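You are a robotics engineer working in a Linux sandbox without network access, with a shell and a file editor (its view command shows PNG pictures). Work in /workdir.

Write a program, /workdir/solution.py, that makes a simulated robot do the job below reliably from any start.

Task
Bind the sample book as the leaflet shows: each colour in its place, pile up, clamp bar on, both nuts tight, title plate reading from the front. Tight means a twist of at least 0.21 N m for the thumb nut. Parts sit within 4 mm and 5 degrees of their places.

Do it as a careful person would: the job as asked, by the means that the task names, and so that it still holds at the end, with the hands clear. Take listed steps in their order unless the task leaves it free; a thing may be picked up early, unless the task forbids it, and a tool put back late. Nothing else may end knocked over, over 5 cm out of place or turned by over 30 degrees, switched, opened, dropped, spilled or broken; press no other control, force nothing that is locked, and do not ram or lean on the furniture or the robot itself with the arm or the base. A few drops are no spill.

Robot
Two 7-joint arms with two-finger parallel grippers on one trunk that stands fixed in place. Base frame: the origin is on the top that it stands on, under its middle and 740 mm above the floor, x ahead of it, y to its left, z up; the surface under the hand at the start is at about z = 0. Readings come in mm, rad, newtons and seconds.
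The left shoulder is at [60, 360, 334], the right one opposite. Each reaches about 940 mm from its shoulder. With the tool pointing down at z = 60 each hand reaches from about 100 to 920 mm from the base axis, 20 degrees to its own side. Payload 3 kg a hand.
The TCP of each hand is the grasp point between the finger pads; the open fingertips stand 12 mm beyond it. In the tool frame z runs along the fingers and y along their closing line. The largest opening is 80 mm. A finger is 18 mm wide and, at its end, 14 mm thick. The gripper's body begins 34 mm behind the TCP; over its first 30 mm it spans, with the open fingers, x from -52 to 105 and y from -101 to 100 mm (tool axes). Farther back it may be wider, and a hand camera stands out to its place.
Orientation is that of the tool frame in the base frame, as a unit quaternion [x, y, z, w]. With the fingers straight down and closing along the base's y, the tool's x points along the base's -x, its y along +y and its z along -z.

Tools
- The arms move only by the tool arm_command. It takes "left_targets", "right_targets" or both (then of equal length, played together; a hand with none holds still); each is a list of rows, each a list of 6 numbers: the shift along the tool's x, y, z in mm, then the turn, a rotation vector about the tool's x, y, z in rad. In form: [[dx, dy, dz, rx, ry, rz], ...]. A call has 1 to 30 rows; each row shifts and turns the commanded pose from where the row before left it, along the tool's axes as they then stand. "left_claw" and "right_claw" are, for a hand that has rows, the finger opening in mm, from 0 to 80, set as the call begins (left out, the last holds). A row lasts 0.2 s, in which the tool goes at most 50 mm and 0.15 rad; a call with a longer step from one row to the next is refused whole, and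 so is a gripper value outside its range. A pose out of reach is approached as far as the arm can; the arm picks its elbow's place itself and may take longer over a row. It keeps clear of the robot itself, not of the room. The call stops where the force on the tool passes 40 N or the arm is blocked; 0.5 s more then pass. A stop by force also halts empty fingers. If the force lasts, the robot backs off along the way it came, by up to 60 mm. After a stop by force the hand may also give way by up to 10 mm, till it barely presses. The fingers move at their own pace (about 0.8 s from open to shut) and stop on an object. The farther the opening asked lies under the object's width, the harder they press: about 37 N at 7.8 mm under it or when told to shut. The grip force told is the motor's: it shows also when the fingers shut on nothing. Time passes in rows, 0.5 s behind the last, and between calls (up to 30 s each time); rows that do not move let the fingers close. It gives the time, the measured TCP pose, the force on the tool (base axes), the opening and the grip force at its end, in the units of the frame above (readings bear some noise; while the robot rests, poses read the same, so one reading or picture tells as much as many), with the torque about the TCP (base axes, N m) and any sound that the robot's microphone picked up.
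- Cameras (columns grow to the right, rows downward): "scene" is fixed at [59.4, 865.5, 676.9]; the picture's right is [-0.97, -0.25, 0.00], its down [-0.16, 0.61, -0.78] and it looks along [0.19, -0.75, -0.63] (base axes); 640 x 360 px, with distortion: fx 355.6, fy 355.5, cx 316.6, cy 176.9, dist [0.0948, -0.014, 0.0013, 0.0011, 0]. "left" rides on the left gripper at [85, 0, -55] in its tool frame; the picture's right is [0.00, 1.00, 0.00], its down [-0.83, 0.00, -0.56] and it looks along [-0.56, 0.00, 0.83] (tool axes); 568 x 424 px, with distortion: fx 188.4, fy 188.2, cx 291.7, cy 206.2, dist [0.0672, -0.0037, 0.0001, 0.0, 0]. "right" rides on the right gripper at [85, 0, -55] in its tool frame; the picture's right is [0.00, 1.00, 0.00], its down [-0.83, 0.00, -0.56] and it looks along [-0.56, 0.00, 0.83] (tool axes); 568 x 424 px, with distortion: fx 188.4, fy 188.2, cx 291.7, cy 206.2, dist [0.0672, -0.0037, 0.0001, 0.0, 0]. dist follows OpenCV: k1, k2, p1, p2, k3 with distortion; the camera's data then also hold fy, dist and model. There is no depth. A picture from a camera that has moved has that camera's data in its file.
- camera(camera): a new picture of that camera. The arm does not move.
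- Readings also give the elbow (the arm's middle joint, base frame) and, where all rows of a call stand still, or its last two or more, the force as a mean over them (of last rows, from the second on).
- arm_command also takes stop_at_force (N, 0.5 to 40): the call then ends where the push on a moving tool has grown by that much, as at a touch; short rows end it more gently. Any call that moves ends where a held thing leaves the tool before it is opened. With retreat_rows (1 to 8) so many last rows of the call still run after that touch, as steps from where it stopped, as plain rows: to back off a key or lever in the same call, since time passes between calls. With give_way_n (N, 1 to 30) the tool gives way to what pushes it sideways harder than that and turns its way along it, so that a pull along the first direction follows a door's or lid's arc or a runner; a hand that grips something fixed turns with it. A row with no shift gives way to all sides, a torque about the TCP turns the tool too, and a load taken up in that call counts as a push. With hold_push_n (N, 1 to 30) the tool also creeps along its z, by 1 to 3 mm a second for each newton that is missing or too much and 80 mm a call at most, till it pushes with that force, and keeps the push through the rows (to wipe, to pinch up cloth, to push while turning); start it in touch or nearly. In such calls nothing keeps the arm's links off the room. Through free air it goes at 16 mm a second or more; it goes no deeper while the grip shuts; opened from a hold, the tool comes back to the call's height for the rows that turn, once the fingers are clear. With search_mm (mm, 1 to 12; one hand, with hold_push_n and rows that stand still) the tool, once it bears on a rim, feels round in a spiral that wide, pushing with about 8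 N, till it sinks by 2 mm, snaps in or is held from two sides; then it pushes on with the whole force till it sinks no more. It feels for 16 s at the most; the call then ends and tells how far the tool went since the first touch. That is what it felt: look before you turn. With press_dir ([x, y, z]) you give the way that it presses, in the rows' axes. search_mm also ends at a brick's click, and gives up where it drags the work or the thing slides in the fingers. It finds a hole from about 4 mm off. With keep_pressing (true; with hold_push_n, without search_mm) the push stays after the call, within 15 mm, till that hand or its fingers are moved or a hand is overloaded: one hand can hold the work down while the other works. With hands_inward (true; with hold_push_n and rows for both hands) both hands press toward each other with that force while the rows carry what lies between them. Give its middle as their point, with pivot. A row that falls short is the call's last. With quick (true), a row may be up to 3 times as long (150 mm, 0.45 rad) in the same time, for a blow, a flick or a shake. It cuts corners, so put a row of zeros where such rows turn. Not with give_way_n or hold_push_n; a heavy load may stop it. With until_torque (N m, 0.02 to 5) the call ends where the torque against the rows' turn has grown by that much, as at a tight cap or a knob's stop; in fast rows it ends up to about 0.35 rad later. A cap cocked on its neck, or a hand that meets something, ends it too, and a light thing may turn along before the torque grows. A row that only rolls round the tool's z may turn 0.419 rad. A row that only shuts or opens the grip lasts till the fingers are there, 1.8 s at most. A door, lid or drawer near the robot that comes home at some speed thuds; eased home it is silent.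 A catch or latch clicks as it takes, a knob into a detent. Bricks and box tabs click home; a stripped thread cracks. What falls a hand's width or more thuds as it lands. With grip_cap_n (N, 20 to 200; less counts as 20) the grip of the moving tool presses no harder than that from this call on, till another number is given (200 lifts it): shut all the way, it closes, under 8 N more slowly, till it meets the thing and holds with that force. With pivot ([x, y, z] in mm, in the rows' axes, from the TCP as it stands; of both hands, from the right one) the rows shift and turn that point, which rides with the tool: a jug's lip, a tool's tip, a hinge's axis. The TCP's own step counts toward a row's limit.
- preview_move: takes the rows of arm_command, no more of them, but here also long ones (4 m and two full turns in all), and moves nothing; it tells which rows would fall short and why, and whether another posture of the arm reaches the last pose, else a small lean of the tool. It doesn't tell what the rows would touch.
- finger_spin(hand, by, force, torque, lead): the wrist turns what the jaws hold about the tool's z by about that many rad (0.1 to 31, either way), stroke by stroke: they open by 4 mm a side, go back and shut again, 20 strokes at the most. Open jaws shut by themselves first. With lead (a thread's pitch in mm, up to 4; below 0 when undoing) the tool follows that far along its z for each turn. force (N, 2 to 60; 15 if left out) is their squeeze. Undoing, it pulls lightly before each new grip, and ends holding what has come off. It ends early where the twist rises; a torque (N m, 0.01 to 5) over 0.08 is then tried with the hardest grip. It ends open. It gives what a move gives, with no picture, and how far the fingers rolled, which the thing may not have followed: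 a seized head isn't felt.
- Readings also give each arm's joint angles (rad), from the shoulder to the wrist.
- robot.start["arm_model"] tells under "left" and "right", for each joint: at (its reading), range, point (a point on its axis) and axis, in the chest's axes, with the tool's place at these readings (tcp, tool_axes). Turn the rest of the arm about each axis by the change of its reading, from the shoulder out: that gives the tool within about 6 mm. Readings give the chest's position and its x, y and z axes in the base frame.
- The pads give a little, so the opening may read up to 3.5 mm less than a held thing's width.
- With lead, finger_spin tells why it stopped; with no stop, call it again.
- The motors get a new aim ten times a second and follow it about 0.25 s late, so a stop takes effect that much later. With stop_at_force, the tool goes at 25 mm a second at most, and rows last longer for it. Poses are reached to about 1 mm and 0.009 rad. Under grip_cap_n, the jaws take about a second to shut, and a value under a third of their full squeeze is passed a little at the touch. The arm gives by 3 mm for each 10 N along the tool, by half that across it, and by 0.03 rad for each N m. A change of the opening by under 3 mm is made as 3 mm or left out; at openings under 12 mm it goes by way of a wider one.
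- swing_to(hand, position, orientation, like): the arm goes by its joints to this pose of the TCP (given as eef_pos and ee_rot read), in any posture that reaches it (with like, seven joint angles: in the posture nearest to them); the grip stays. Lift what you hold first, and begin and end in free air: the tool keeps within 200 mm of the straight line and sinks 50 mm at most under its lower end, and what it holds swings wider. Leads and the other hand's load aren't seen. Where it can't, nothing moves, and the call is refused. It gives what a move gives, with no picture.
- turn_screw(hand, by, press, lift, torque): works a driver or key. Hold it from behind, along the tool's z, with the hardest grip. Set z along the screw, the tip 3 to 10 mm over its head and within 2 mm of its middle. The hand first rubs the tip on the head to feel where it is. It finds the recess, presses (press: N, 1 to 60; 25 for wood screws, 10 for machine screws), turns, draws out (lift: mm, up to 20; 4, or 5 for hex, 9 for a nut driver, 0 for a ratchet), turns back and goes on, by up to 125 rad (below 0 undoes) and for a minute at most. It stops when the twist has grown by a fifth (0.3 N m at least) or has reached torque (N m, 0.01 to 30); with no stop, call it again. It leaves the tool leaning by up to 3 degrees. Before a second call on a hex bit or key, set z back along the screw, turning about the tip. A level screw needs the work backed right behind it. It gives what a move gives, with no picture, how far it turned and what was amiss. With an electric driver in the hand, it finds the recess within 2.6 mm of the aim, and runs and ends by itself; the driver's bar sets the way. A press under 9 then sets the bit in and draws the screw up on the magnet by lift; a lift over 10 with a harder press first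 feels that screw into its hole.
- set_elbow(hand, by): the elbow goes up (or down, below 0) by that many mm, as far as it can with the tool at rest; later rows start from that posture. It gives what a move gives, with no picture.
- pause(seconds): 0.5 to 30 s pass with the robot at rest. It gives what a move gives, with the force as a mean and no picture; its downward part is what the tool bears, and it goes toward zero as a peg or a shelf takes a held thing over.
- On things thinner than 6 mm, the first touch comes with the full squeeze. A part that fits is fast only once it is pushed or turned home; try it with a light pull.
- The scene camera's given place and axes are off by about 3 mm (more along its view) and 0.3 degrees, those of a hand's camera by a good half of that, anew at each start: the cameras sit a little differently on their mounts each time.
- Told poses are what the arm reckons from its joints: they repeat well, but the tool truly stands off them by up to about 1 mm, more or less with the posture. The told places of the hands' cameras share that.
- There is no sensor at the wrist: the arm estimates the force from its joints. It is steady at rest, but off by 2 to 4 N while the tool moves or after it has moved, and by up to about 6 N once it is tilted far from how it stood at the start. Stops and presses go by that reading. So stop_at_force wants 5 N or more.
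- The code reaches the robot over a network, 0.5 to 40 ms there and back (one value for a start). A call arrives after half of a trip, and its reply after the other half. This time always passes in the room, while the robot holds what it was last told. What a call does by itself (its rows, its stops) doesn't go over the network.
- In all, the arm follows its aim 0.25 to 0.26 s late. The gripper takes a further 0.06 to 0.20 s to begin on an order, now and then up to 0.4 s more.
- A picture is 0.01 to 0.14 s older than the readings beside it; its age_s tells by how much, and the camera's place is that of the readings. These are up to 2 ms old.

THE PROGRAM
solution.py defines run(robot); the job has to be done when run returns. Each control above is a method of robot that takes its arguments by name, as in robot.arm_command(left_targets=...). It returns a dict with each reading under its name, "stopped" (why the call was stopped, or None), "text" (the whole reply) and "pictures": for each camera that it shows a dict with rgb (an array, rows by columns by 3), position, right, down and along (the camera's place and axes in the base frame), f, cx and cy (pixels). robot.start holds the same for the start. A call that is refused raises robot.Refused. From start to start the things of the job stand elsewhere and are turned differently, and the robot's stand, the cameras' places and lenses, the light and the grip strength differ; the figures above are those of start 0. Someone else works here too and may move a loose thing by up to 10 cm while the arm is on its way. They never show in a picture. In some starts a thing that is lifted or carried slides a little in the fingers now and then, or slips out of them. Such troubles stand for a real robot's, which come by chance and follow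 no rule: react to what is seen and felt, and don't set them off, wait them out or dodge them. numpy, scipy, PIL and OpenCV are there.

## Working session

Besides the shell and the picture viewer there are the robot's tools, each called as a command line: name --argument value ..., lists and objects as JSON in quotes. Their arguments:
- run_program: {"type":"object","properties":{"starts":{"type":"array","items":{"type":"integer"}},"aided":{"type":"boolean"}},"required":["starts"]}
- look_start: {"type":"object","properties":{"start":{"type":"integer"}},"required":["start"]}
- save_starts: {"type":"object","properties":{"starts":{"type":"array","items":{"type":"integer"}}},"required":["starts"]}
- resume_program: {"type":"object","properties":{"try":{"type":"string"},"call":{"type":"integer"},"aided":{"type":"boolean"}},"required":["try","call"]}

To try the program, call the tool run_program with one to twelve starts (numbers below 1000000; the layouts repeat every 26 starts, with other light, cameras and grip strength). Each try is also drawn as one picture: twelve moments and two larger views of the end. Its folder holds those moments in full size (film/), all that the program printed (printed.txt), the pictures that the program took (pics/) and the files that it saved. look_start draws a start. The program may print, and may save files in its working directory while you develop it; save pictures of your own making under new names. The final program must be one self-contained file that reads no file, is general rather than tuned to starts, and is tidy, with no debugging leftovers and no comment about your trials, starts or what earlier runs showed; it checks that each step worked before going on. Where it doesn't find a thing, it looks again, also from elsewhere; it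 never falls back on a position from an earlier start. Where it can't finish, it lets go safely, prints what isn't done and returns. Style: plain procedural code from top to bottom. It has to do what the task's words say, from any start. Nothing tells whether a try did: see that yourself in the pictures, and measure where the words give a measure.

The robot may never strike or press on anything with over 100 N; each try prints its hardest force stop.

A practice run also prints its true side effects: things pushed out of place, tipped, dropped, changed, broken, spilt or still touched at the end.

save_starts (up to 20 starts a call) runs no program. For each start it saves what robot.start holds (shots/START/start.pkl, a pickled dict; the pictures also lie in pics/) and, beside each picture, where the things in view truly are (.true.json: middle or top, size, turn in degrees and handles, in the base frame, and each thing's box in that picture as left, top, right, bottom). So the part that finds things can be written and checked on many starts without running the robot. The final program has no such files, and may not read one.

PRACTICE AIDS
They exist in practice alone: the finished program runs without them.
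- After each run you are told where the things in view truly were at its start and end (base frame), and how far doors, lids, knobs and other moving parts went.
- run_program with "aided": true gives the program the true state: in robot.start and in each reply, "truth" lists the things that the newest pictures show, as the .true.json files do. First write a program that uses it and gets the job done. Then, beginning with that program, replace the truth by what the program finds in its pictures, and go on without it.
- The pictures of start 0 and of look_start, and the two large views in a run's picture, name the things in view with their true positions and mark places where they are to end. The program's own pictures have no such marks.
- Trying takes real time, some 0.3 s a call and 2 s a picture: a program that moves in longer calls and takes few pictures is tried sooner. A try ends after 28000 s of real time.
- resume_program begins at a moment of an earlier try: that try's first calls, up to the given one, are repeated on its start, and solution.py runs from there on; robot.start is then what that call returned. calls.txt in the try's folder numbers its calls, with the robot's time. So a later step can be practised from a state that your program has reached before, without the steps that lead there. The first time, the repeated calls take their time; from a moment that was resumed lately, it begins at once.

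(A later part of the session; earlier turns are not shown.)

```bash
cd /workdir; cat dev/p1.py; cat dev/dbg.py dev/build.py
```

```text
"""Bind the sample book: ten swatches, the clamp bar, two thumb nuts, the title plate.

Lengths are in mm and angles in degrees. A pose is a 4 x 4 matrix in the base frame.
A part's own frame lies in the middle of its underside, with x along its length
(toward a swatch's head, or the way that the title reads) and z up.
"""
import itertools

import cv2
import numpy as np
from scipy.optimize import least_squares
from scipy.spatial.transform import Rotation

# ---------------------------------------------------------------- the kit

BOARD_TOP = 10.0
POST_X = 90.0
POSTS = ((-57, 79), (-29, 66), (29, 66), (57, 79))      # y on the board, height of the tip
POST_TOP = 79.0
BAR_SEAT = BOARD_TOP + 45
HEAD_COLOUR = (0.28, 0.28, 0.29)
BRASS = (0.85, 0.64, 0.23)

# The leaflet's steps in their order: name, length, colour against the table, pile, layer.
SWATCHES = (
    ("brown", 160, (0.51, 0.36, 0.25), -43, 0), ("grey", 160, (0.51, 0.51, 0.52), 43, 0),
    ("blue", 138, (0.26, 0.37, 0.63), -43, 1), ("red", 138, (0.69, 0.25, 0.23), 43, 1),
    ("orange", 116, (0.92, 0.47, 0.20), -43, 2), ("beige", 116, (0.92, 0.80, 0.58), 43, 2),
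    ("purple", 94, (0.46, 0.29, 0.56), -43, 3), ("green", 94, (0.32, 0.50, 0.36), 43, 3),
    ("yellow", 72, (0.92, 0.76, 0.21), -43, 4), ("black", 72, (0.21, 0.21, 0.22), 43, 4),
)
# Each part: its kind, size, colour, holes (x, y), and place on the board (x, y, z, yaw).
PARTS = {name + " swatch": dict(kind="swatch", size=(length, 55, 9), colour=colour,
                                holes=[(length / 2 - 12, y) for y in (-14, 14)],
                                place=(POST_X + 12 - length / 2, pile, BOARD_TOP + 9 * layer, 0))
         for name, length, colour, pile, layer in SWATCHES}
PARTS["clamp bar"] = dict(kind="bar", size=(170, 24, 10), holes=[(y, 0) for y, _ in POSTS],
                          place=(POST_X, 0, BAR_SEAT, 90))
for _name, _y in (("first nut", -57), ("second nut", 57)):
    PARTS[_name] = dict(kind="nut", size=(27.4, 27.4, 15), colour=BRASS, holes=[(0, 0)],
                        place=(POST_X, _y, BAR_SEAT + 10, 0))
PARTS["title plate"] = dict(kind="plate", size=(120, 24, 13), holes=[], place=(-86.2, 0, BOARD_TOP, -90))
BOARD = dict(kind="board", size=(220, 190, BOARD_TOP), colour=(0.35, 0.39, 0.47), holes=[])

# The title as it reads, in cells of 1 x 2 mm.
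TITLE = (
    ".######..#####...####..######..###...###...####.######.....#####..#####..###....#####.###.#########..#####..",
    ".###.##.###.###.######.###.##.#####.#####.#####..####.....##############.###...######.###.#################.",
    ".###.##.###.###.##..##.######.#####.#####.######..###.....###.######.###.###...###.######.##########.###....",
    ".###.##.###.###.##..##.######.###########.######..###.....###....###.###.###...###.######.#########...####..",
    ".###.##.###.###.##..##.###.##.###.###.###.######..###.....###.######.###.###...###.##.###.######.######.###.",
    ".######..######.######.###.##.###.###.###.######..###.....#######.######.####..######.######.###.###.######.",
    "..####....###....####...##.##..#...#...#..##..##..##........###....####..#####..####....###...##.##...####..",
)
LEAFLET_UP = np.array([0.454, 0, 0.891])                # up along its leaning face
SHOULDER = {"left": np.array([60.0, 360, 334]), "right": np.array([60.0, -360, 334])}
SIDE = {"left": 1, "right": -1}


# ---------------------------------------------------------------- geometry

def frame(x=0.0, y=0.0, z=0.0, yaw=0.0):
    c, s = np.cos(np.radians(yaw)), np.sin(np.radians(yaw))
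    return np.array([[c, -s, 0, x], [s, c, 0, y], [0, 0, 1, z], [0, 0, 0, 1.0]])


def nudge(step):
    """The pose change of a shift (mm) and a rotation vector (degrees)."""
    pose = frame(*step[:3])
    pose[:3, :3] = cv2.Rodrigues(np.radians(np.array(step[3:], float)))[0]
    return pose


def tool_pose(point, yaw, lean=0.0):
    """Fingers down, with the camera behind them as seen along yaw; a lean lifts the camera."""
    return frame(*point, yaw) @ nudge([0, 0, 0, 0, 180 + lean, 0])


def inverse(pose):
    return np.linalg.inv(pose)


def moved(pose, points):
    return np.asarray(points, float) @ pose[:3, :3].T + pose[:3, 3]


def yaw_of(pose):
    return np.degrees(np.arctan2(-pose[0, 1], pose[1, 1]))


def tilt_of(pose):
    return np.degrees(np.arccos(np.clip(pose[2, 2], -1, 1)))


def wrap(angle, low=-180):
    return (angle - low) % 360 + low


def lattice(xs, ys, zs=(0,)):
    return np.array(list(itertools.product(xs, ys, zs)), float)


def ring(radius, count, centre=(0, 0)):
    angles = np.arange(count) * 2 * np.pi / count
    return np.stack([centre[0] + radius * np.cos(angles), centre[1] + radius * np.sin(angles), 0 * angles], 1)


def finger_boxes(gap):
    """Both fingers as boxes in the tool frame, each x0, x1, y0, y1, z0, z1."""
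    return [(-half, half, *sorted((side * gap / 2, side * (gap / 2 + thick))), z0, z1) for side in (1, -1)
            for half, thick, z0, z1 in ((9, 14.5, -4, 12), (10, 21, -18, -4), (11, 27, -34, -18))]


def box_corners(box):
    return lattice(box[0:2], box[2:4], box[4:6])


def part_box(part, margin=0.0):
    length, width, height = part["size"]
    return -length / 2 - margin, length / 2 + margin, -width / 2 - margin, width / 2 + margin, 0, height


# ---------------------------------------------------------------- pictures

def project(view, points):
    """Pixels of base-frame points; those that the lens cannot show land far outside."""
    local = (points - view["pose"][:3, 3]) @ view["pose"][:3, :3]
    depth = np.maximum(local[..., 2], 1e-3)
    x, y = local[..., 0] / depth, local[..., 1] / depth
    k1, k2, p1, p2, k3 = view["dist"]
    r2 = np.minimum(x * x + y * y, 6)
    gain = 1 + r2 * (k1 + r2 * (k2 + r2 * k3))
    u = view["f"] * (x * gain + 2 * p1 * x * y + p2 * (r2 + 2 * x * x)) + view["cx"]
    v = view["fy"] * (y * gain + 2 * p2 * x * y + p1 * (r2 + 2 * y * y)) + view["cy"]
    return np.clip(np.stack([u, v], -1), -5000, 5000)


def sample(image, pixels, how=cv2.INTER_LINEAR):
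    """The image's values at a list or a table of pixels; zero outside."""
    table = pixels.astype(np.float32)
    if table.ndim == 2:
        return cv2.remap(image, table[None], None, how)[0]
    return cv2.remap(image, table, None, how)


def hide(view, points, margin=3):
    """The view with whatever lies behind the hull of these points left out."""
    points = np.vstack([points + (np.roll(points, k, 0) - points) * t for k in (1, 2, 3, 4) for t in (0, 0.3, 0.6)])
    points = points[(points - view["pose"][:3, 3]) @ view["pose"][:3, 2] > 5]
    mask = view["mask"].copy()
    if len(points) > 2:
        hull = cv2.convexHull(project(view, points).round().astype(np.int32))
        cv2.fillConvexPoly(mask, hull, 0)
        cv2.polylines(mask, [hull], True, 0, 2 * margin + 1)
    return dict(view, mask=mask)


def make_view(picture, tool, gap, mount):
    """A hand camera's picture with its pose put right by mount, and the gripper masked."""
    told = frame(*picture["position"])
    told[:3, :3] = np.column_stack([picture["right"], picture["down"], picture["along"]])
    view = {key: picture[key] for key in ("f", "fy", "cx", "cy", "dist")}
    view.update(told=told, pose=told @ mount, tool=tool,
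                rgb=cv2.GaussianBlur(picture["rgb"].astype(np.float32), (0, 0), 0.6),
                mask=np.zeros(picture["rgb"].shape[:2], np.uint8))
    body = project(view, moved(tool, [[22, 0, -34]]))[0, 1]
    view["mask"][4:int(body), 4:-4] = 1
    for box in finger_boxes(gap):
        view = hide(view, moved(tool, box_corners(box)), 2)
    return view


# ---------------------------------------------------------------- finding things

def tint_and_light(rgb):
    logs = np.log(rgb)
    return logs[..., [0, 2]] - logs[..., [1]], np.log(rgb.mean(-1))


def table_tint(views):
    """The colour cast of one camera: that of the grey table, which fills most of what it sees below."""
    tints = []
    for view in views:
        pixels = project(view, lattice(np.arange(160, 500, 15), np.arange(-450, 450, 15)))
        seen = sample(view["mask"], pixels, cv2.INTER_NEAREST) > 0
        tints.append(tint_and_light(sample(view["rgb"], pixels)[seen] + 1)[0])
    return np.median(np.vstack(tints), 0)


def ground_map(view, centre, tint, height=10.0):
    """The picture laid flat about a centre, with each colour told against the table around it."""
    step = float(np.clip((view["pose"][2, 3] - height) / 150, 1.2, 2.2))
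    origin = np.array(centre[:2]) - 200 * step
    xs, ys = np.meshgrid(origin[0] + np.arange(400) * step, origin[1] + np.arange(400) * step)
    points = np.dstack([xs, ys, 0 * xs + height])
    pixels = project(view, points)
    away = np.hypot(xs - view["pose"][0, 3], ys - view["pose"][1, 3]) / (view["pose"][2, 3] - height)
    seen = (sample(view["mask"], pixels, cv2.INTER_NEAREST) > 0) & (away < 2)
    hue, light = tint_and_light(sample(view["rgb"], pixels) + 1)
    hue -= tint.astype(np.float32)
    plain = seen & (np.abs(hue).max(2) < 0.09)
    level = np.percentile(light[plain], 70) if plain.sum() > 2000 else np.log(170)
    table = (plain & (np.abs(light - level + 0.1) < 0.35)).astype(np.float32)
    window = (int(90 / step),) * 2
    light -= (cv2.blur(light * table, window) + 0.02 * level) / (cv2.blur(table, window) + 0.02)
    return dict(hue=hue, light=light, seen=seen, origin=origin, step=step, away=away)


def likeness(ground, what):
    """A map from 0 to 1 of how much the ground looks like a colour or a named feature."""
    hue, light = ground["hue"], ground["light"]
    if isinstance(what, str):
        size = int(13 / ground["step"]) | 1
        paper = cv2.morphologyEx(light, cv2.MORPH_CLOSE, np.ones((size, size), np.uint8))
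        grey = np.clip(2 - np.abs(hue).max(2) / 0.22, 0, 1)
        return {"ink": np.clip((paper - light) / 0.25, 0, 1),
                "pale": np.clip((light + 0.65) / 0.3, 0, 1) * np.clip(1 - (paper - light) / 0.3, 0, 1) * grey,
                "paper": np.clip((paper + 0.3) / 0.25, 0, 1) * grey,
                "gold": np.clip((hue[..., 0] - hue[..., 1]) / 0.3, 0, 1)}[what]
    want_hue, want_light = tint_and_light(np.array(what, np.float32))
    strength = np.linalg.norm(want_hue)
    along = want_hue / (strength + 1e-6)
    off = hue - want_hue
    off -= (off @ along)[..., None] * along * np.float32(strength / (0.6 + strength))
    spread = 0.33 if what in (BRASS, HEAD_COLOUR) else 0.25
    return np.exp(-0.5 * ((off ** 2).sum(2) / (0.09 + 0.04 * strength) ** 2 + ((light - want_light) / spread) ** 2))


def probes(part):
    """What tells a part: groups of (colour or feature, wanted there or not, points). The first is its core."""
    length, width, _ = part["size"]
    x, y, colour = length / 2, width / 2, part.get("colour")
    if part["kind"] == "swatch":
        return [(colour, True, lattice(np.linspace(7 - x, x - 31, 6), (-20, -7, 7, 20))),
                (HEAD_COLOUR, True, lattice((x - 17, x - 6), (-23, 0, 23))),
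                (colour, False, lattice(np.linspace(8 - x, x - 32, 4), (-y - 7, y + 7))),
                (colour, False, lattice((-x - 10,), (-18, 0, 18))),
                (HEAD_COLOUR, False, lattice((x + 10,), (-18, 0, 18))),
                ("gold", True, np.vstack([ring(4.5, 4, hole) for hole in part["holes"]]))]
    if part["kind"] == "nut":
        return [(colour, True, ring(9, 8)), (colour, False, ring(21, 12)), ("ink", True, lattice((0,), (0,)))]
    if part["kind"] == "bar":
        return [("ink", True, lattice((x,), (0,))) for x, _ in part["holes"]] + [
            ("pale", True, lattice((-76, -68, 68, 76), (0,))),
            ("pale", True, lattice((-43, -18, -9, 0, 9, 18, 43), (-3, 3))),
            ("pale", True, lattice((-57, -29, 29, 57), (-8.5, 8.5)))]
    if part["kind"] == "plate":
        return [("ink", True, lattice(np.linspace(*ends, 6), (-4, 0, 4))) for ends in ((-50, -28), (-24, -2), (6, 26), (30, 50))] + [
            ("paper", True, lattice(np.linspace(-55, 55, 8), (-8.5, 0, 8.5))),
            ("ink", False, lattice(np.linspace(-50, 50, 8), (-9.5, 9.5))),
            ("ink", False, lattice((-57, 57), (-5, 0, 5)))]
    return [(colour, True, lattice((-x + 6, -x / 2, 0, x / 2, x - 6), (-y + 7, -y / 2, 0, y / 2, y - 7))),
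            (colour, False, lattice(np.linspace(-x, x, 6), (-y - 8, y + 8))),
            (colour, False, lattice((-x - 8, x + 8), np.linspace(-y, y, 6)))]


def match(ground, groups, places):
    """How well each place (x, y, yaw) fits the groups of (map, points): mostly by the worst group."""
    c, s = np.cos(np.radians(places[:, 2:])), np.sin(np.radians(places[:, 2:]))
    fits = []
    for image, points in groups:
        xs = places[:, :1] + c * points[:, 0] - s * points[:, 1]
        ys = places[:, 1:2] + s * points[:, 0] + c * points[:, 1]
        fits.append(sample(image, (np.dstack([xs, ys]) - ground["origin"]) / ground["step"]).mean(1))
    return 0.5 * np.min(fits, 0) + 0.5 * np.prod(fits, 0) ** (1 / len(fits))


def search(ground, part, count=1):
    """The best few places of a part in a ground map, as (score, pose)."""
    groups = []
    for what, wanted, points in probes(part):
        image = likeness(ground, what)
        groups.append((np.where(ground["seen"], image if wanted else 1 - image, 0.2 if wanted else 0.7).astype(np.float32), points))
    core, points = groups[0]
    size = 5 if part["kind"] == "bar" else 0.7 * part["size"][1]
    lure = cv2.blur(core, (max(1, int(size / ground["step"])),) * 2)
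    lure -= 0.4 * cv2.blur(core, (int(4 * size / ground["step"]),) * 2)
    stride = max(1, round(part["size"][1] / 7 / ground["step"])) if part["kind"] != "bar" else 2
    lure = lure[::stride, ::stride]
    rows, columns = np.unravel_index(np.argsort(-lure, None)[:400], lure.shape)
    anchors = ground["origin"] + np.column_stack([columns, rows]) * stride * ground["step"]
    yaws = {"nut": [0], "board": np.arange(-44, 45, 4), "bar": np.arange(0, 360, 2.5)}.get(part["kind"], np.arange(0, 360, 5))
    offset = points.mean(0)
    places = np.vstack([np.column_stack([anchors - moved(frame(yaw=yaw), offset)[:2], np.full(len(anchors), yaw)])
                        for yaw in yaws])
    scores = np.concatenate([match(ground, groups, some) for some in np.array_split(places, 4)])
    steps = lattice(np.arange(-2, 3), np.arange(-2, 3), np.arange(-2, 3) * (part["kind"] != "nut"))
    found = []
    for _ in range(count + 2):
        start = place = places[scores.argmax()]
        for scale in (3, 3, 2, 2, 1):
            near = place + steps * scale
            fits = match(ground, groups, near)
            place = near[fits > fits.max() - 0.005].mean(0)
        found.append((float(fits.max()), frame(place[0], place[1], 0, place[2])))
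        scores[(np.hypot(*(places[:, :2] - start[:2]).T) < 26) & (np.abs(wrap(places[:, 2] - start[2])) < 60)] = 0
    return sorted(found, key=lambda entry: -entry[0])[:count]


# ---------------------------------------------------------------- fitting edges

def edges(part, eye, held=False):
    """A part's telling edges as seen from the eye: rows of point, outward direction, and the colour
    that grows outward across the edge (zero where any change of colour counts)."""
    length, width, height = part["size"]
    kind, rows = part["kind"], []

    def add(points, outward, colour=(0, 0, 0)):
        rows.append(np.hstack([points, np.broadcast_to(outward, points.shape), np.broadcast_to(colour, points.shape)]))

    for hole in part["holes"]:
        outward = ring(1, 12)
        if kind == "swatch":
            add(ring(5.7, 12, hole) + [0, 0, height], outward, (-0.7, -0.4, 0.6))
        else:
            add(ring(3.2 if kind == "nut" else 3.6, 12, hole) + [0, 0, height], outward, (0.58, 0.58, 0.58))
    if kind == "nut":
        outward = ring(1, 36)
        points = outward * length / 2
        points[:, 2] = np.where(outward @ eye > length / 2, 0, height)
        add(points, outward, (-0.55, -0.25, 0.8))
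        return np.vstack(rows)
    for axis, sign in itertools.product((0, 1), (1, -1)):
        outward = np.eye(3)[axis] * sign
        half, span = part["size"][axis] / 2, part["size"][1 - axis] / 2 - 3
        points = outward * half + np.outer(np.linspace(-span, span, int(np.clip(span / 2, 6, 40))), np.eye(3)[1 - axis])
        facing = eye @ outward > half
        if kind == "swatch" and facing and held:
            continue
        points[:, 2] = 0 if facing and kind in ("swatch", "board") else height
        if kind == "swatch" and not facing:
            points[points[:, 0] < length / 2 - 24, 2] -= 1.0        # the pile's edges are rounded
        add(points, outward, {"board": (0.58, 0.58, 0.58), "plate": (-0.58, -0.58, -0.58)}.get(kind, (0, 0, 0)))
    return np.vstack(rows)


def find_edges(view, pose, model, reach):
    """Where the model's edges show within reach pixels: (model points, pixels, normals),
    which of the model's rows these are, and which rows were in view."""
    points, outward = model[:, :3], model[:, 3:6]
    pixels = project(view, moved(pose, points))
    along = project(view, moved(pose, points + 0.3 * np.cross([0, 0, 1], outward))) - pixels
    along /= np.linalg.norm(along, axis=1, keepdims=True) + 1e-9
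    normals = along[:, ::-1] * [1, -1]
    normals *= np.sign(((project(view, moved(pose, points + 0.3 * outward)) - pixels) * normals).sum(1))[:, None]
    offsets = np.arange(-reach - 1, reach + 1.01, 0.25)
    lines = pixels[:, None] + offsets[None, :, None] * normals[:, None]
    profiles = sum(sample(view["rgb"], lines + k * along[:, None], cv2.INTER_CUBIC) for k in (-0.6, 0.6)) / 2
    change, offsets = profiles[:, 6:] - profiles[:, :-6], offsets[3:-3]
    strength = np.where(model[:, 6:].any(1)[:, None], (change * model[:, None, 6:]).sum(2), np.linalg.norm(change, axis=2))
    peaks = (strength[:, 1:-1] >= strength[:, :-2]) & (strength[:, 1:-1] > strength[:, 2:])
    rating = peaks * strength[:, 1:-1] * np.exp(-0.5 * (offsets[1:-1] / reach) ** 2)
    best, index = rating.argmax(1) + 1, np.arange(len(points))
    a, b, c = (strength[index, best + k] for k in (-1, 0, 1))
    shift = offsets[best] + 0.25 * np.clip((a - c) / (2 * (a - 2 * b + c) - 1e-6), -1, 1)
    found = pixels + shift[:, None] * normals
    visible = (sample(view["mask"], pixels, cv2.INTER_NEAREST) > 0) & (sample(view["mask"], found, cv2.INTER_NEAREST) > 0)
    good = visible & (rating.max(1) > 4)
    return (points[good], found[good], normals[good]), good, visible


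def misses(view, pose, found):
    points, pixels, normals = found
    return ((project(view, moved(pose, points)) - pixels) * normals).sum(1)


def soften(values, scale):
    """Residuals whose squares grow only slowly beyond the scale, so that stray edges count little."""
    return np.sign(values) * np.sqrt(np.log1p((values / scale) ** 2))


def fit(view, part, guess, spread, reaches=(5, 3, 1.5, 1.5), held=False):
    """Draw a guessed pose onto the picture's edges. spread: how far each of its six numbers may be off.
    Returns the pose and the share of edges that agree with it, lengthwise or crosswise, whichever is less."""
    step, spread = np.zeros(6), np.array(spread, float)
    for reach in reaches:
        pose = guess @ nudge(step)
        model = edges(part, moved(inverse(pose), view["pose"][:3, 3]), held)
        found, good, visible = find_edges(view, pose, model, reach)
        if len(found[0]) < 12:
            return guess, 0.0
        step = least_squares(lambda s: np.append(0.6 * soften(misses(view, guess @ nudge(s), found), reach / 4), s / spread),
                             step, method="lm", max_nfev=60).x
    pose = guess @ nudge(step)
    good[good] = np.abs(misses(view, pose, found)) < 0.8
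    ends = np.abs(model[:, 3]) > 0.6
    return pose, float(min(good[rows].sum() / max(visible[rows].sum(), 0.3 * rows.sum()) for rows in (ends, ~ends)))


def title_reads(view, pose):
    """How much better the lettering fits this pose than the one turned half round; -1 to 1 or so."""
    letters = cv2.GaussianBlur(np.array([[cell == "#" for cell in row] for row in TITLE], np.float32), (0, 0), 0.8, sigmaY=0.4)
    letters -= cv2.blur(letters, (9, 1))
    xs, ys = np.meshgrid(np.arange(-53.5, 54), np.arange(6, -7, -2))
    best = []
    for turn in (0, 180):
        scores = []
        for dx, dy in itertools.product(np.arange(-2, 2.1, 0.5), (-0.7, 0, 0.7)):
            pixels = project(view, moved(pose @ frame(dx, dy, 0, turn), np.dstack([xs, ys, 0 * xs + 13])))
            ink = -sample(view["rgb"], pixels).mean(2)
            seen = cv2.erode(sample(view["mask"], pixels, cv2.INTER_NEAREST), np.ones((1, 9), np.uint8)) > 0
            ink = (ink - cv2.blur(ink, (9, 1))) * seen
            scores.append((ink * letters).sum() / (np.linalg.norm(ink) * np.linalg.norm(letters) + 1e-6))
        best.append(max(scores))
    return best[0] - best[1]


def calibrate(views, board):
    """How a camera truly sits on its hand, from views of the board between which the wrist has turned.
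    Returns that correction and the board's pose."""
    spread = np.array([3, 3, 3, 0.3, 0.3, 0.3, 20, 20, 0.1, 0.15, 0.15, 10])
    guess, step = frame(*board[:2, 3], 0, yaw_of(board)), np.zeros(12)

    def mounted(s):
        return [dict(view, pose=view["told"] @ nudge(s[:6])) for view in views]

    for reach in (9, 5, 2.5, 1.5):
        pose = guess @ nudge(step[6:])
        found = [find_edges(view, pose, edges(BOARD, moved(inverse(pose), view["pose"][:3, 3])), reach)[0]
                 for view in mounted(step)]
        step = least_squares(lambda s: np.concatenate(
            [0.6 * soften(misses(view, guess @ nudge(s[6:]), hits), reach / 4) for view, hits in zip(mounted(s), found)]
            + [s / spread]), step, method="lm", max_nfev=120).x
    return nudge(step[:6]), guess @ nudge(step[6:])


def find_leaflet(views, board):
    """The pose of the foot of the leaflet's face, by the two dark pictures in its lowest row; None if unseen."""
    dark = np.vstack([lattice((0,), (-152, -125, -99), (18, 34, 66, 81)), lattice((0,), (10, 28, 46), (35, 50, 65))])
    pale = np.vstack([lattice((0,), (-161, -90, -45, 85), (20, 40, 60, 80)), lattice((0,), (-145, -125, -105), (8,))])
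    dark, pale = (points * [0, 1, 0] + points[:, 2:] * LEAFLET_UP for points in (dark, pale))
    feet = board[:3, 3] * [1, 1, 0] + lattice(np.arange(150, 231, 2), np.arange(-120, 121, 2))
    total, count = 0.0, 0.3
    for view in views:
        pixels = project(view, feet[:, None] + np.vstack([pale, dark]))
        seen = sample(view["mask"], pixels, cv2.INTER_NEAREST)
        light = view["rgb"].mean(2)
        darkness = np.clip(1.6 - 2 * light / cv2.dilate(light, np.ones((41, 41), np.uint8)).clip(1), 0, 1)
        total, count = total + seen * (sample(darkness, pixels) - 0.4), count + seen
    darkness = total / count
    scores = darkness[:, len(pale):].mean(1) - darkness[:, :len(pale)].mean(1)
    return frame(*feet[scores.argmax()]) if scores.max() > 0.35 else None


def leaflet_corners(foot):
    return moved(foot, [(x, y, z) for y in (-210, 210) for x, z in ((0, 0), (135, 265), (193, 0))])


# ================================================================ dev hooks
import pickle as _pk, time as _tm, traceback as _tb
_LOG = open('log.txt', 'w'); _D = {'n': 0, 'depth': 0, 'job': None, 'truth': {}}
def _f(x):
    if isinstance(x, np.ndarray) and x.shape == (4, 4):
        t = tilt_of(x); return '[%.1f %.1f %.1f y%.1f t%.1f]' % (*x[:3, 3], yaw_of(x), t if t < 90 else np.degrees(np.arctan2(x[2, 0], -x[2, 2])))
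    if isinstance(x, np.ndarray): return str(np.round(x, 1)) if x.size < 8 else '<a>'
    if isinstance(x, dict): return ''
    if isinstance(x, (list, tuple, set)): return '(' + ','.join(_f(y) for y in x) + ')' if len(x) < 5 else '<%d>' % len(x)
    if isinstance(x, (float, np.floating)): return '%.2f' % x
    return str(x)
def _log(*a): print(' ' * _D['depth'] + ' '.join(_f(x) for x in a), file=_LOG, flush=True)
def _wrap(name, pre=False):
    f = globals()[name]
    def g(*a, **k):
        if pre: _log('>' + name, *a[1:], '#%d' % _D['n']); _D['depth'] += 1
        try: r = f(*a, **k)
        finally:
            if pre: _D['depth'] -= 1
        _log(name, *(a[1:] if not pre else ()), '->', r)
        return r
    globals()[name] = g
for _n in ['fit_part', 'take', 'put_in', 'lay_down', 'look_for', 'get_bearings', 'screw_on', 'set_in_pocket', 'thread_on', 'push_free', 'tighten']:
    if _n in globals(): _wrap(_n, True)
for _n in ['reach_for', 'line_up', 'sink', 'sits', 'free_spot', 'title_reads']:
    if _n in globals(): _wrap(_n)
_travel = travel
def travel(job, hand, goal, *a, **k):
    r = _travel(job, hand, goal, *a, **k)
    if not r: _log('travel FAILED', hand, goal)
    return r
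_fit = fit
def fit(view, part, guess, spread, *a, **k):
    r = _fit(view, part, guess, spread, *a, **k)
    if spread[2] != 2:
        names = [n for n in PARTS if PARTS[n] is part] or ['sample board']
        t = _D['truth'].get(names[0])
        _log('fit', names[0], r, 'from', guess, *(('truth', t['centre'], t['yaw'], t['tilt']) if t else ()))
    return r
class _Robot:
    def __init__(s, r): s.r = r; s.start = r.start; s.Refused = r.Refused
    def __getattr__(s, n):
        f = getattr(s.r, n)
        def g(**k):
            _D['n'] += 1
            r = f(**k)
            if n == 'camera':
                job = _D['job']; h = k['camera']
                _D['truth'] = {t['name']: t for t in r.get('truth') or []}
                p = dict(r['pictures'][h]); p['rgb'] = cv2.imencode('.jpg', p['rgb'], [1, 96])[1] if _JPG else p['rgb']
                _pk.dump({'pic': p, 'r': {k: v for k, v in job['reading'].items() if k not in ('pictures', 'text')}, 'truth': r.get('truth'), 'hand': h,
                          'job': {k: v for k, v in job.items() if k not in ('robot', 'reading')}}, open('v%04d.pkl' % _D['n'], 'wb'))
                _log('pic', _D['n'], h, tool_now(job, h))
            elif n == 'preview_move':
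                if 'every row is in reach' not in r['text']: _log('preview:', r['text'][:170].replace('\n', ' '))
            elif r['stopped'] and 'as much as was asked' not in r['stopped'] or n != 'arm_command':
                _log('!!' + n, '#%d' % _D['n'], 't%.0f' % r['clock'], (r['stopped'] or '')[:200], r['text'].split('\n')[-1][:300] if n != 'arm_command' else '')
            if n != 'camera' and n != 'preview_move':
                for l in r['text'].split('\n'):
                    if 'sound' in l or 'heard' in l or 'microphone' in l: _log('!!', l[:150])
            return r
        return g
_JPG = False
_gb = get_bearings
def get_bearings(job):
    _D['job'] = job
    if _RESUME:
        st = _pk.load(open(_RESUME, 'rb')); job.update(st['job']); _D['n'] = st['n']
        job['reading'] = job['robot'].arm_command(left_targets=[[0.] * 6]); return True
    r = _gb(job); _log({k: 0 for k in job}, 'loose', len(job['loose']), 'missing', [n for n in PARTS if n not in job['loose']], job['board'], job['leaflet'])
    return r
_fp = fit_part
def fit_part(job, name):
    if name in job['placed']: return True
    _pk.dump({'job': {k: v for k, v in job.items() if k not in ('robot', 'reading')}, 'n': _D['n']}, open('state_%s.pkl' % name.replace(' ', '_'), 'wb'))
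    if name == _STOP: raise SystemExit
    return _fp(job, name)
_run = run
def run(robot):
    try: _run(_Robot(robot))
    except SystemExit: pass
    except Exception: _log(_tb.format_exc()); print(_tb.format_exc()[-400:])
    _log('cpu', _tm.process_time())
import sys
a=dict(x.split('=',1) for x in sys.argv[1:] if '=' in x)
s=open('/workdir/dev/p1.py').read()+open('/workdir/dev/p2.py').read()
if 'final' not in sys.argv:
    if 'extra' in a: s+=open('/workdir/dev/'+a['extra']).read()
    d=open('/workdir/dev/dbg.py').read()
    if 'resume' in a:
        import base64
        d=d.replace("_pk.load(open(_RESUME, 'rb'))","_pk.loads(__import__('base64').b64decode(%r))"%base64.b64encode(open(a['resume'],'rb').read()))
    s+='\n_RESUME=%r\n_STOP=%r\n'%(a.get('resume'),a.get('stop'))+d
compile(s,'s','exec')
open('/workdir/solution.py','w').write(s)
```

```bash
cd /workdir; grep -v "^ *fit " runs/015_start0/log.txt | sed -n 30,200p | cut -c1-220; grep -n "fit " runs/015_start0/log.txt | sed -n '36,46p' | cut -c1-200; head -20 runs/015_start0/calls.txt | cut -c1-200; ls runs/015_start0
```

```text
  >lay_down left brown swatch [-34.5 0.1 14.1 y0.0 t0.1] #76
   free_spot brown swatch left [-34.5 0.1 14.1 y0.0 t0.1] -> [316.5 152.3 0.0 y-179.8 t0.0]
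  lay_down -> None
 put_in -> False
 >take brown swatch #83
  reach_for brown swatch -> (left,[0.0 0.0 14.0 y-0.0 t-0.0],75)
  pic 86 left [316.6 152.1 84.5 y-179.9 t0.1]
 take -> (left,[0.0 0.2 14.6 y-0.0 t0.1])
 >put_in left brown swatch [0.0 0.2 14.6 y-0.0 t0.1] #93
  pic 96 left [319.6 -14.2 112.0 y-0.1 t-0.0]
  line_up left brown swatch [0.0 0.2 14.6 y-0.0 t0.1] -> ([1.3 -0.6 14.0 y-0.0 t-0.3],[362.5 -56.8 10.3 y0.2 t0.0])
  >thread_on left brown swatch [1.3 -0.6 14.0 y-0.0 t-0.3] [362.5 -56.8 10.3 y0.2 t0.0] #97
   sink left [363.8 -57.4 24.3 y0.1 t-0.3] 48.99 2 6 -> 68.82
   sink left [364.9 -57.4 24.3 y0.1 t-0.3] 48.99 2 6 -> 68.32
   sink left [362.7 -57.4 24.3 y0.1 t-0.3] 48.99 2 6 -> 67.92
   sink left [363.8 -56.3 24.3 y0.1 t-0.3] 48.99 2 6 -> 68.42
   sink left [363.8 -58.5 24.3 y0.1 t-0.3] 48.99 2 6 -> 68.52
  thread_on -> False
  pic 124 left [318.9 -14.0 111.7 y0.0 t-0.3]
  line_up left brown swatch [1.3 -0.6 14.0 y-0.0 t-0.3] -> ([1.5 -0.7 13.9 y-0.0 t-0.2],[362.8 -56.8 10.0 y0.1 t0.0])
  >thread_on left brown swatch [1.5 -0.7 13.9 y-0.0 t-0.2] [362.8 -56.8 10.0 y0.1 t0.0] #125
   sink left [364.3 -57.6 23.9 y0.1 t-0.2] 48.98 2 6 -> 68.68
   sink left [365.4 -57.6 23.9 y0.1 t-0.2] 48.98 2 6 -> 69.18
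   sink left [363.2 -57.6 23.9 y0.1 t-0.2] 48.98 2 6 -> 68.68
   sink left [364.3 -56.5 23.9 y0.1 t-0.2] 48.98 2 6 -> 68.88
   sink left [364.3 -58.7 23.9 y0.1 t-0.2] 48.98 2 6 -> 68.78
  thread_on -> False
  pic 148 left [319.5 -12.7 110.8 y-0.2 t-0.5]
  line_up left brown swatch [1.5 -0.7 13.9 y-0.0 t-0.2] -> ([1.7 -0.4 13.9 y-0.1 t0.0],[362.6 -57.0 10.1 y0.2 t0.1])
  >thread_on left brown swatch [1.7 -0.4 13.9 y-0.1 t0.0] [362.6 -57.0 10.1 y0.2 t0.1] #149
   sink left [364.3 -57.4 23.9 y0.1 t-0.0] 48.98 2 6 -> 68.57
   sink left [365.4 -57.4 23.9 y0.1 t-0.0] 48.98 2 6 -> 68.47
   sink left [363.2 -57.4 23.9 y0.1 t-0.0] 48.98 2 6 -> 68.87
   sink left [364.3 -56.3 23.9 y0.1 t-0.0] 48.98 2 6 -> 68.67
   sink left [364.3 -58.5 23.9 y0.1 t-0.0] 48.98 2 6 -> 68.67
  thread_on -> False
  >lay_down left brown swatch [1.7 -0.4 13.9 y-0.1 t0.0] #169
   free_spot brown swatch left [1.7 -0.4 13.9 y-0.1 t0.0] -> [316.5 152.3 0.0 y0.1 t0.0]
  lay_down -> None
 put_in -> False
 >take brown swatch #176
  reach_for brown swatch -> (left,[0.0 0.0 14.0 y-0.0 t-0.0],75)
  pic 179 left [316.9 151.6 84.3 y0.1 t0.2]
 take -> (left,[-0.1 -0.6 14.8 y-0.1 t0.1])
 >put_in left brown swatch [-0.1 -0.6 14.8 y-0.1 t0.1] #185
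  pic 188 left [318.8 -14.5 111.9 y-0.0 t0.2]
  line_up left brown swatch [-0.1 -0.6 14.8 y-0.1 t0.1] -> ([0.8 -0.3 13.7 y-0.1 t0.0],[362.7 -56.9 10.2 y0.2 t0.0])
  >thread_on left brown swatch [0.8 -0.3 13.7 y-0.1 t0.0] [362.7 -56.9 10.2 y0.2 t0.0] #189
   sink left [363.6 -57.2 23.9 y0.1 t-0.0] 48.98 2 6 -> 69.21
   sink left [364.7 -57.2 23.9 y0.1 t-0.0] 48.98 2 6 -> 68.71
   sink left [362.5 -57.2 23.9 y0.1 t-0.0] 48.98 2 6 -> 68.91
   sink left [363.6 -56.1 23.9 y0.1 t-0.0] 48.98 2 6 -> 68.71
   sink left [363.6 -58.3 23.9 y0.1 t-0.0] 48.98 2 6 -> 68.91
  thread_on -> False
  pic 209 left [319.1 -14.0 111.8 y0.2 t-0.2]
  line_up left brown swatch [0.8 -0.3 13.7 y-0.1 t0.0] -> ([0.9 -0.6 14.1 y-0.1 t0.3],[362.7 -56.7 10.0 y0.2 t0.1])
  >thread_on left brown swatch [0.9 -0.6 14.1 y-0.1 t0.3] [362.7 -56.7 10.0 y0.2 t0.1] #210
   sink left [363.6 -57.4 24.1 y0.1 t0.2] 48.98 2 6 -> 68.84
   sink left [364.7 -57.4 24.1 y0.1 t0.2] 48.98 2 6 -> 68.74
   sink left [362.5 -57.4 24.1 y0.1 t0.2] 48.98 2 6 -> 68.44
   sink left [363.6 -56.3 24.1 y0.1 t0.2] 48.98 2 6 -> 69.64
   sink left [363.6 -58.5 24.1 y0.1 t0.2] 48.98 2 6 -> 68.54
  thread_on -> False
  pic 233 left [320.1 -13.2 111.0 y0.2 t0.1]
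  line_up left brown swatch [0.9 -0.6 14.1 y-0.1 t0.3] -> ([1.1 -0.3 13.9 y-0.1 t0.4],[362.4 -56.9 10.3 y0.2 t0.0])
  >thread_on left brown swatch [1.1 -0.3 13.9 y-0.1 t0.4] [362.4 -56.9 10.3 y0.2 t0.0] #234
   sink left [363.5 -57.3 24.3 y0.1 t0.4] 48.99 2 6 -> 68.83
   sink left [364.6 -57.3 24.3 y0.1 t0.4] 48.99 2 6 -> 68.73
   sink left [362.4 -57.3 24.3 y0.1 t0.4] 48.99 2 6 -> 68.53
   sink left [363.5 -56.2 24.3 y0.1 t0.4] 48.99 2 6 -> 67.93
   sink left [363.5 -58.4 24.3 y0.1 t0.4] 48.99 2 6 -> 68.33
  thread_on -> False
  >lay_down left brown swatch [1.1 -0.3 13.9 y-0.1 t0.4] #255
   free_spot brown swatch left [1.1 -0.3 13.9 y-0.1 t0.4] -> [316.5 152.3 0.0 y0.4 t0.0]
  lay_down -> None
 put_in -> False
 >take brown swatch #262
  reach_for brown swatch -> (left,[0.0 0.0 14.0 y-0.0 t-0.0],75)
  pic 265 left [315.8 152.4 83.7 y0.2 t0.1]
 take -> (left,[0.2 -0.2 13.8 y-0.2 t-0.1])
 >put_in left brown swatch [0.2 -0.2 13.8 y-0.2 t-0.1] #271
  pic 274 left [319.8 -13.6 111.6 y0.3 t-0.3]
  line_up left brown swatch [0.2 -0.2 13.8 y-0.2 t-0.1] -> None
  >lay_down left brown swatch [0.2 -0.2 13.8 y-0.2 t-0.1] #274
   free_spot brown swatch left [0.2 -0.2 13.8 y-0.2 t-0.1] -> [316.5 152.3 0.0 y0.5 t0.0]
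  lay_down -> None
 put_in -> False
 >take brown swatch #281
  reach_for brown swatch -> (left,[0.0 0.0 14.0 y-0.0 t-0.0],75)
  pic 284 left [317.0 152.9 83.7 y0.5 t-0.1]
 take -> (left,[-0.4 0.4 13.7 y0.2 t-0.2])
 >put_in left brown swatch [-0.4 0.4 13.7 y0.2 t-0.2] #293
  pic 296 left [319.3 -14.4 111.6 y0.6 t-0.3]
  line_up left brown swatch [-0.4 0.4 13.7 y0.2 t-0.2] -> None
  >lay_down left brown swatch [-0.4 0.4 13.7 y0.2 t-0.2] #296
   free_spot brown swatch left [-0.4 0.4 13.7 y0.2 t-0.2] -> [316.5 152.3 0.0 y0.4 t0.0]
  lay_down -> None
 put_in -> False
fit_part -> False
cpu 32.17
75:  fit brown swatch ([318.3 -13.6 98.0 y-0.1 t0.3],0.92) from [319.6 -14.5 97.4 y-0.1 t0.2] truth (319.00,-14.00,102.00) -90.00 0
76:  fit sample board ([340.4 -13.9 0.2 y0.2 t0.0],1.00) from [340.4 -14.1 0.0 y0.2 t0.0] truth (340.00,-15.00,39.00) -90.00 0
86:  fit brown swatch ([317.4 -13.2 97.8 y0.0 t0.3],0.92) from [317.6 -13.3 97.7 y0.0 t0.1] truth (318.00,-14.00,102.00) -90.00 0
87:  fit sample board ([340.7 -13.9 0.0 y0.1 t0.0],1.00) from [340.4 -13.9 0.0 y0.2 t0.0] truth (340.00,-15.00,39.00) -90.00 0
97:  fit brown swatch ([317.9 -12.3 96.9 y-0.1 t0.5],0.88) from [318.0 -12.0 96.9 y-0.2 t0.3] truth (319.00,-13.00,101.00) -90.00 1
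98:  fit sample board ([340.5 -14.1 0.0 y0.2 t0.1],1.00) from [340.7 -13.9 0.0 y0.1 t0.0] truth (340.00,-15.00,39.00) -90.00 0
117:  fit brown swatch ([317.9 -14.1 98.2 y0.1 t0.3],0.83) from [318.8 -13.9 97.1 y0.1 t0.1] truth (319.00,-15.00,102.00) -90.00 0
118:  fit sample board ([340.6 -14.0 0.2 y0.2 t0.0],1.00) from [340.5 -14.1 0.0 y0.2 t0.0] truth (340.00,-15.00,39.00) -90.00 0
128:  fit brown swatch ([318.3 -13.2 97.7 y0.3 t0.8],0.88) from [318.3 -13.6 98.1 y0.4 t0.5] truth (319.00,-14.00,102.00) -90.00 1
129:  fit sample board ([340.6 -13.8 -0.0 y0.2 t0.1],1.00) from [340.6 -14.0 0.0 y0.2 t0.0] truth (340.00,-15.00,39.00) -90.00 0
139:  fit brown swatch ([319.1 -12.9 97.1 y0.3 t0.4],0.88) from [319.2 -12.6 96.9 y0.3 t0.3] truth (320.00,-14.00,101.00) -90.00 1
1 1.1 s arm_command
2 1.9 s arm_command
3 3.0 s arm_command
4 3.7 s arm_command
5 3.7 s preview_move
6 5.3 s arm_command
7 6.4 s arm_command
8 6.4 s preview_move
9 11.9 s arm_command
10 11.9 s preview_move
11 15.2 s arm_command
12 15.2 s preview_move
13 16.9 s arm_command
14 16.9 s camera
15 17.0 s preview_move
16 19.2 s arm_command
17 19.2 s camera
18 19.3 s preview_move
19 20.9 s arm_command
20 21.0 s camera
calls.txt
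film
film.png
log.txt
pics
printed.txt
solution.py
state_brown_swatch.pkl
v0014.pkl
v0017.pkl
v0020.pkl
v0023.pkl
v0026.pkl
v0031.pkl
v0034.pkl
v0037.pkl
v0040.pkl
v0043.pkl
v0046.pkl
v0049.pkl
v0052.pkl
v0058.pkl
v0061.pkl
v0064.pkl
v0067.pkl
v0076.pkl
v0086.pkl
v0096.pkl
v0124.pkl
v0148.pkl
v0179.pkl
v0188.pkl
v0209.pkl
v0233.pkl
v0265.pkl
v0274.pkl
v0284.pkl
v0296.pkl
```

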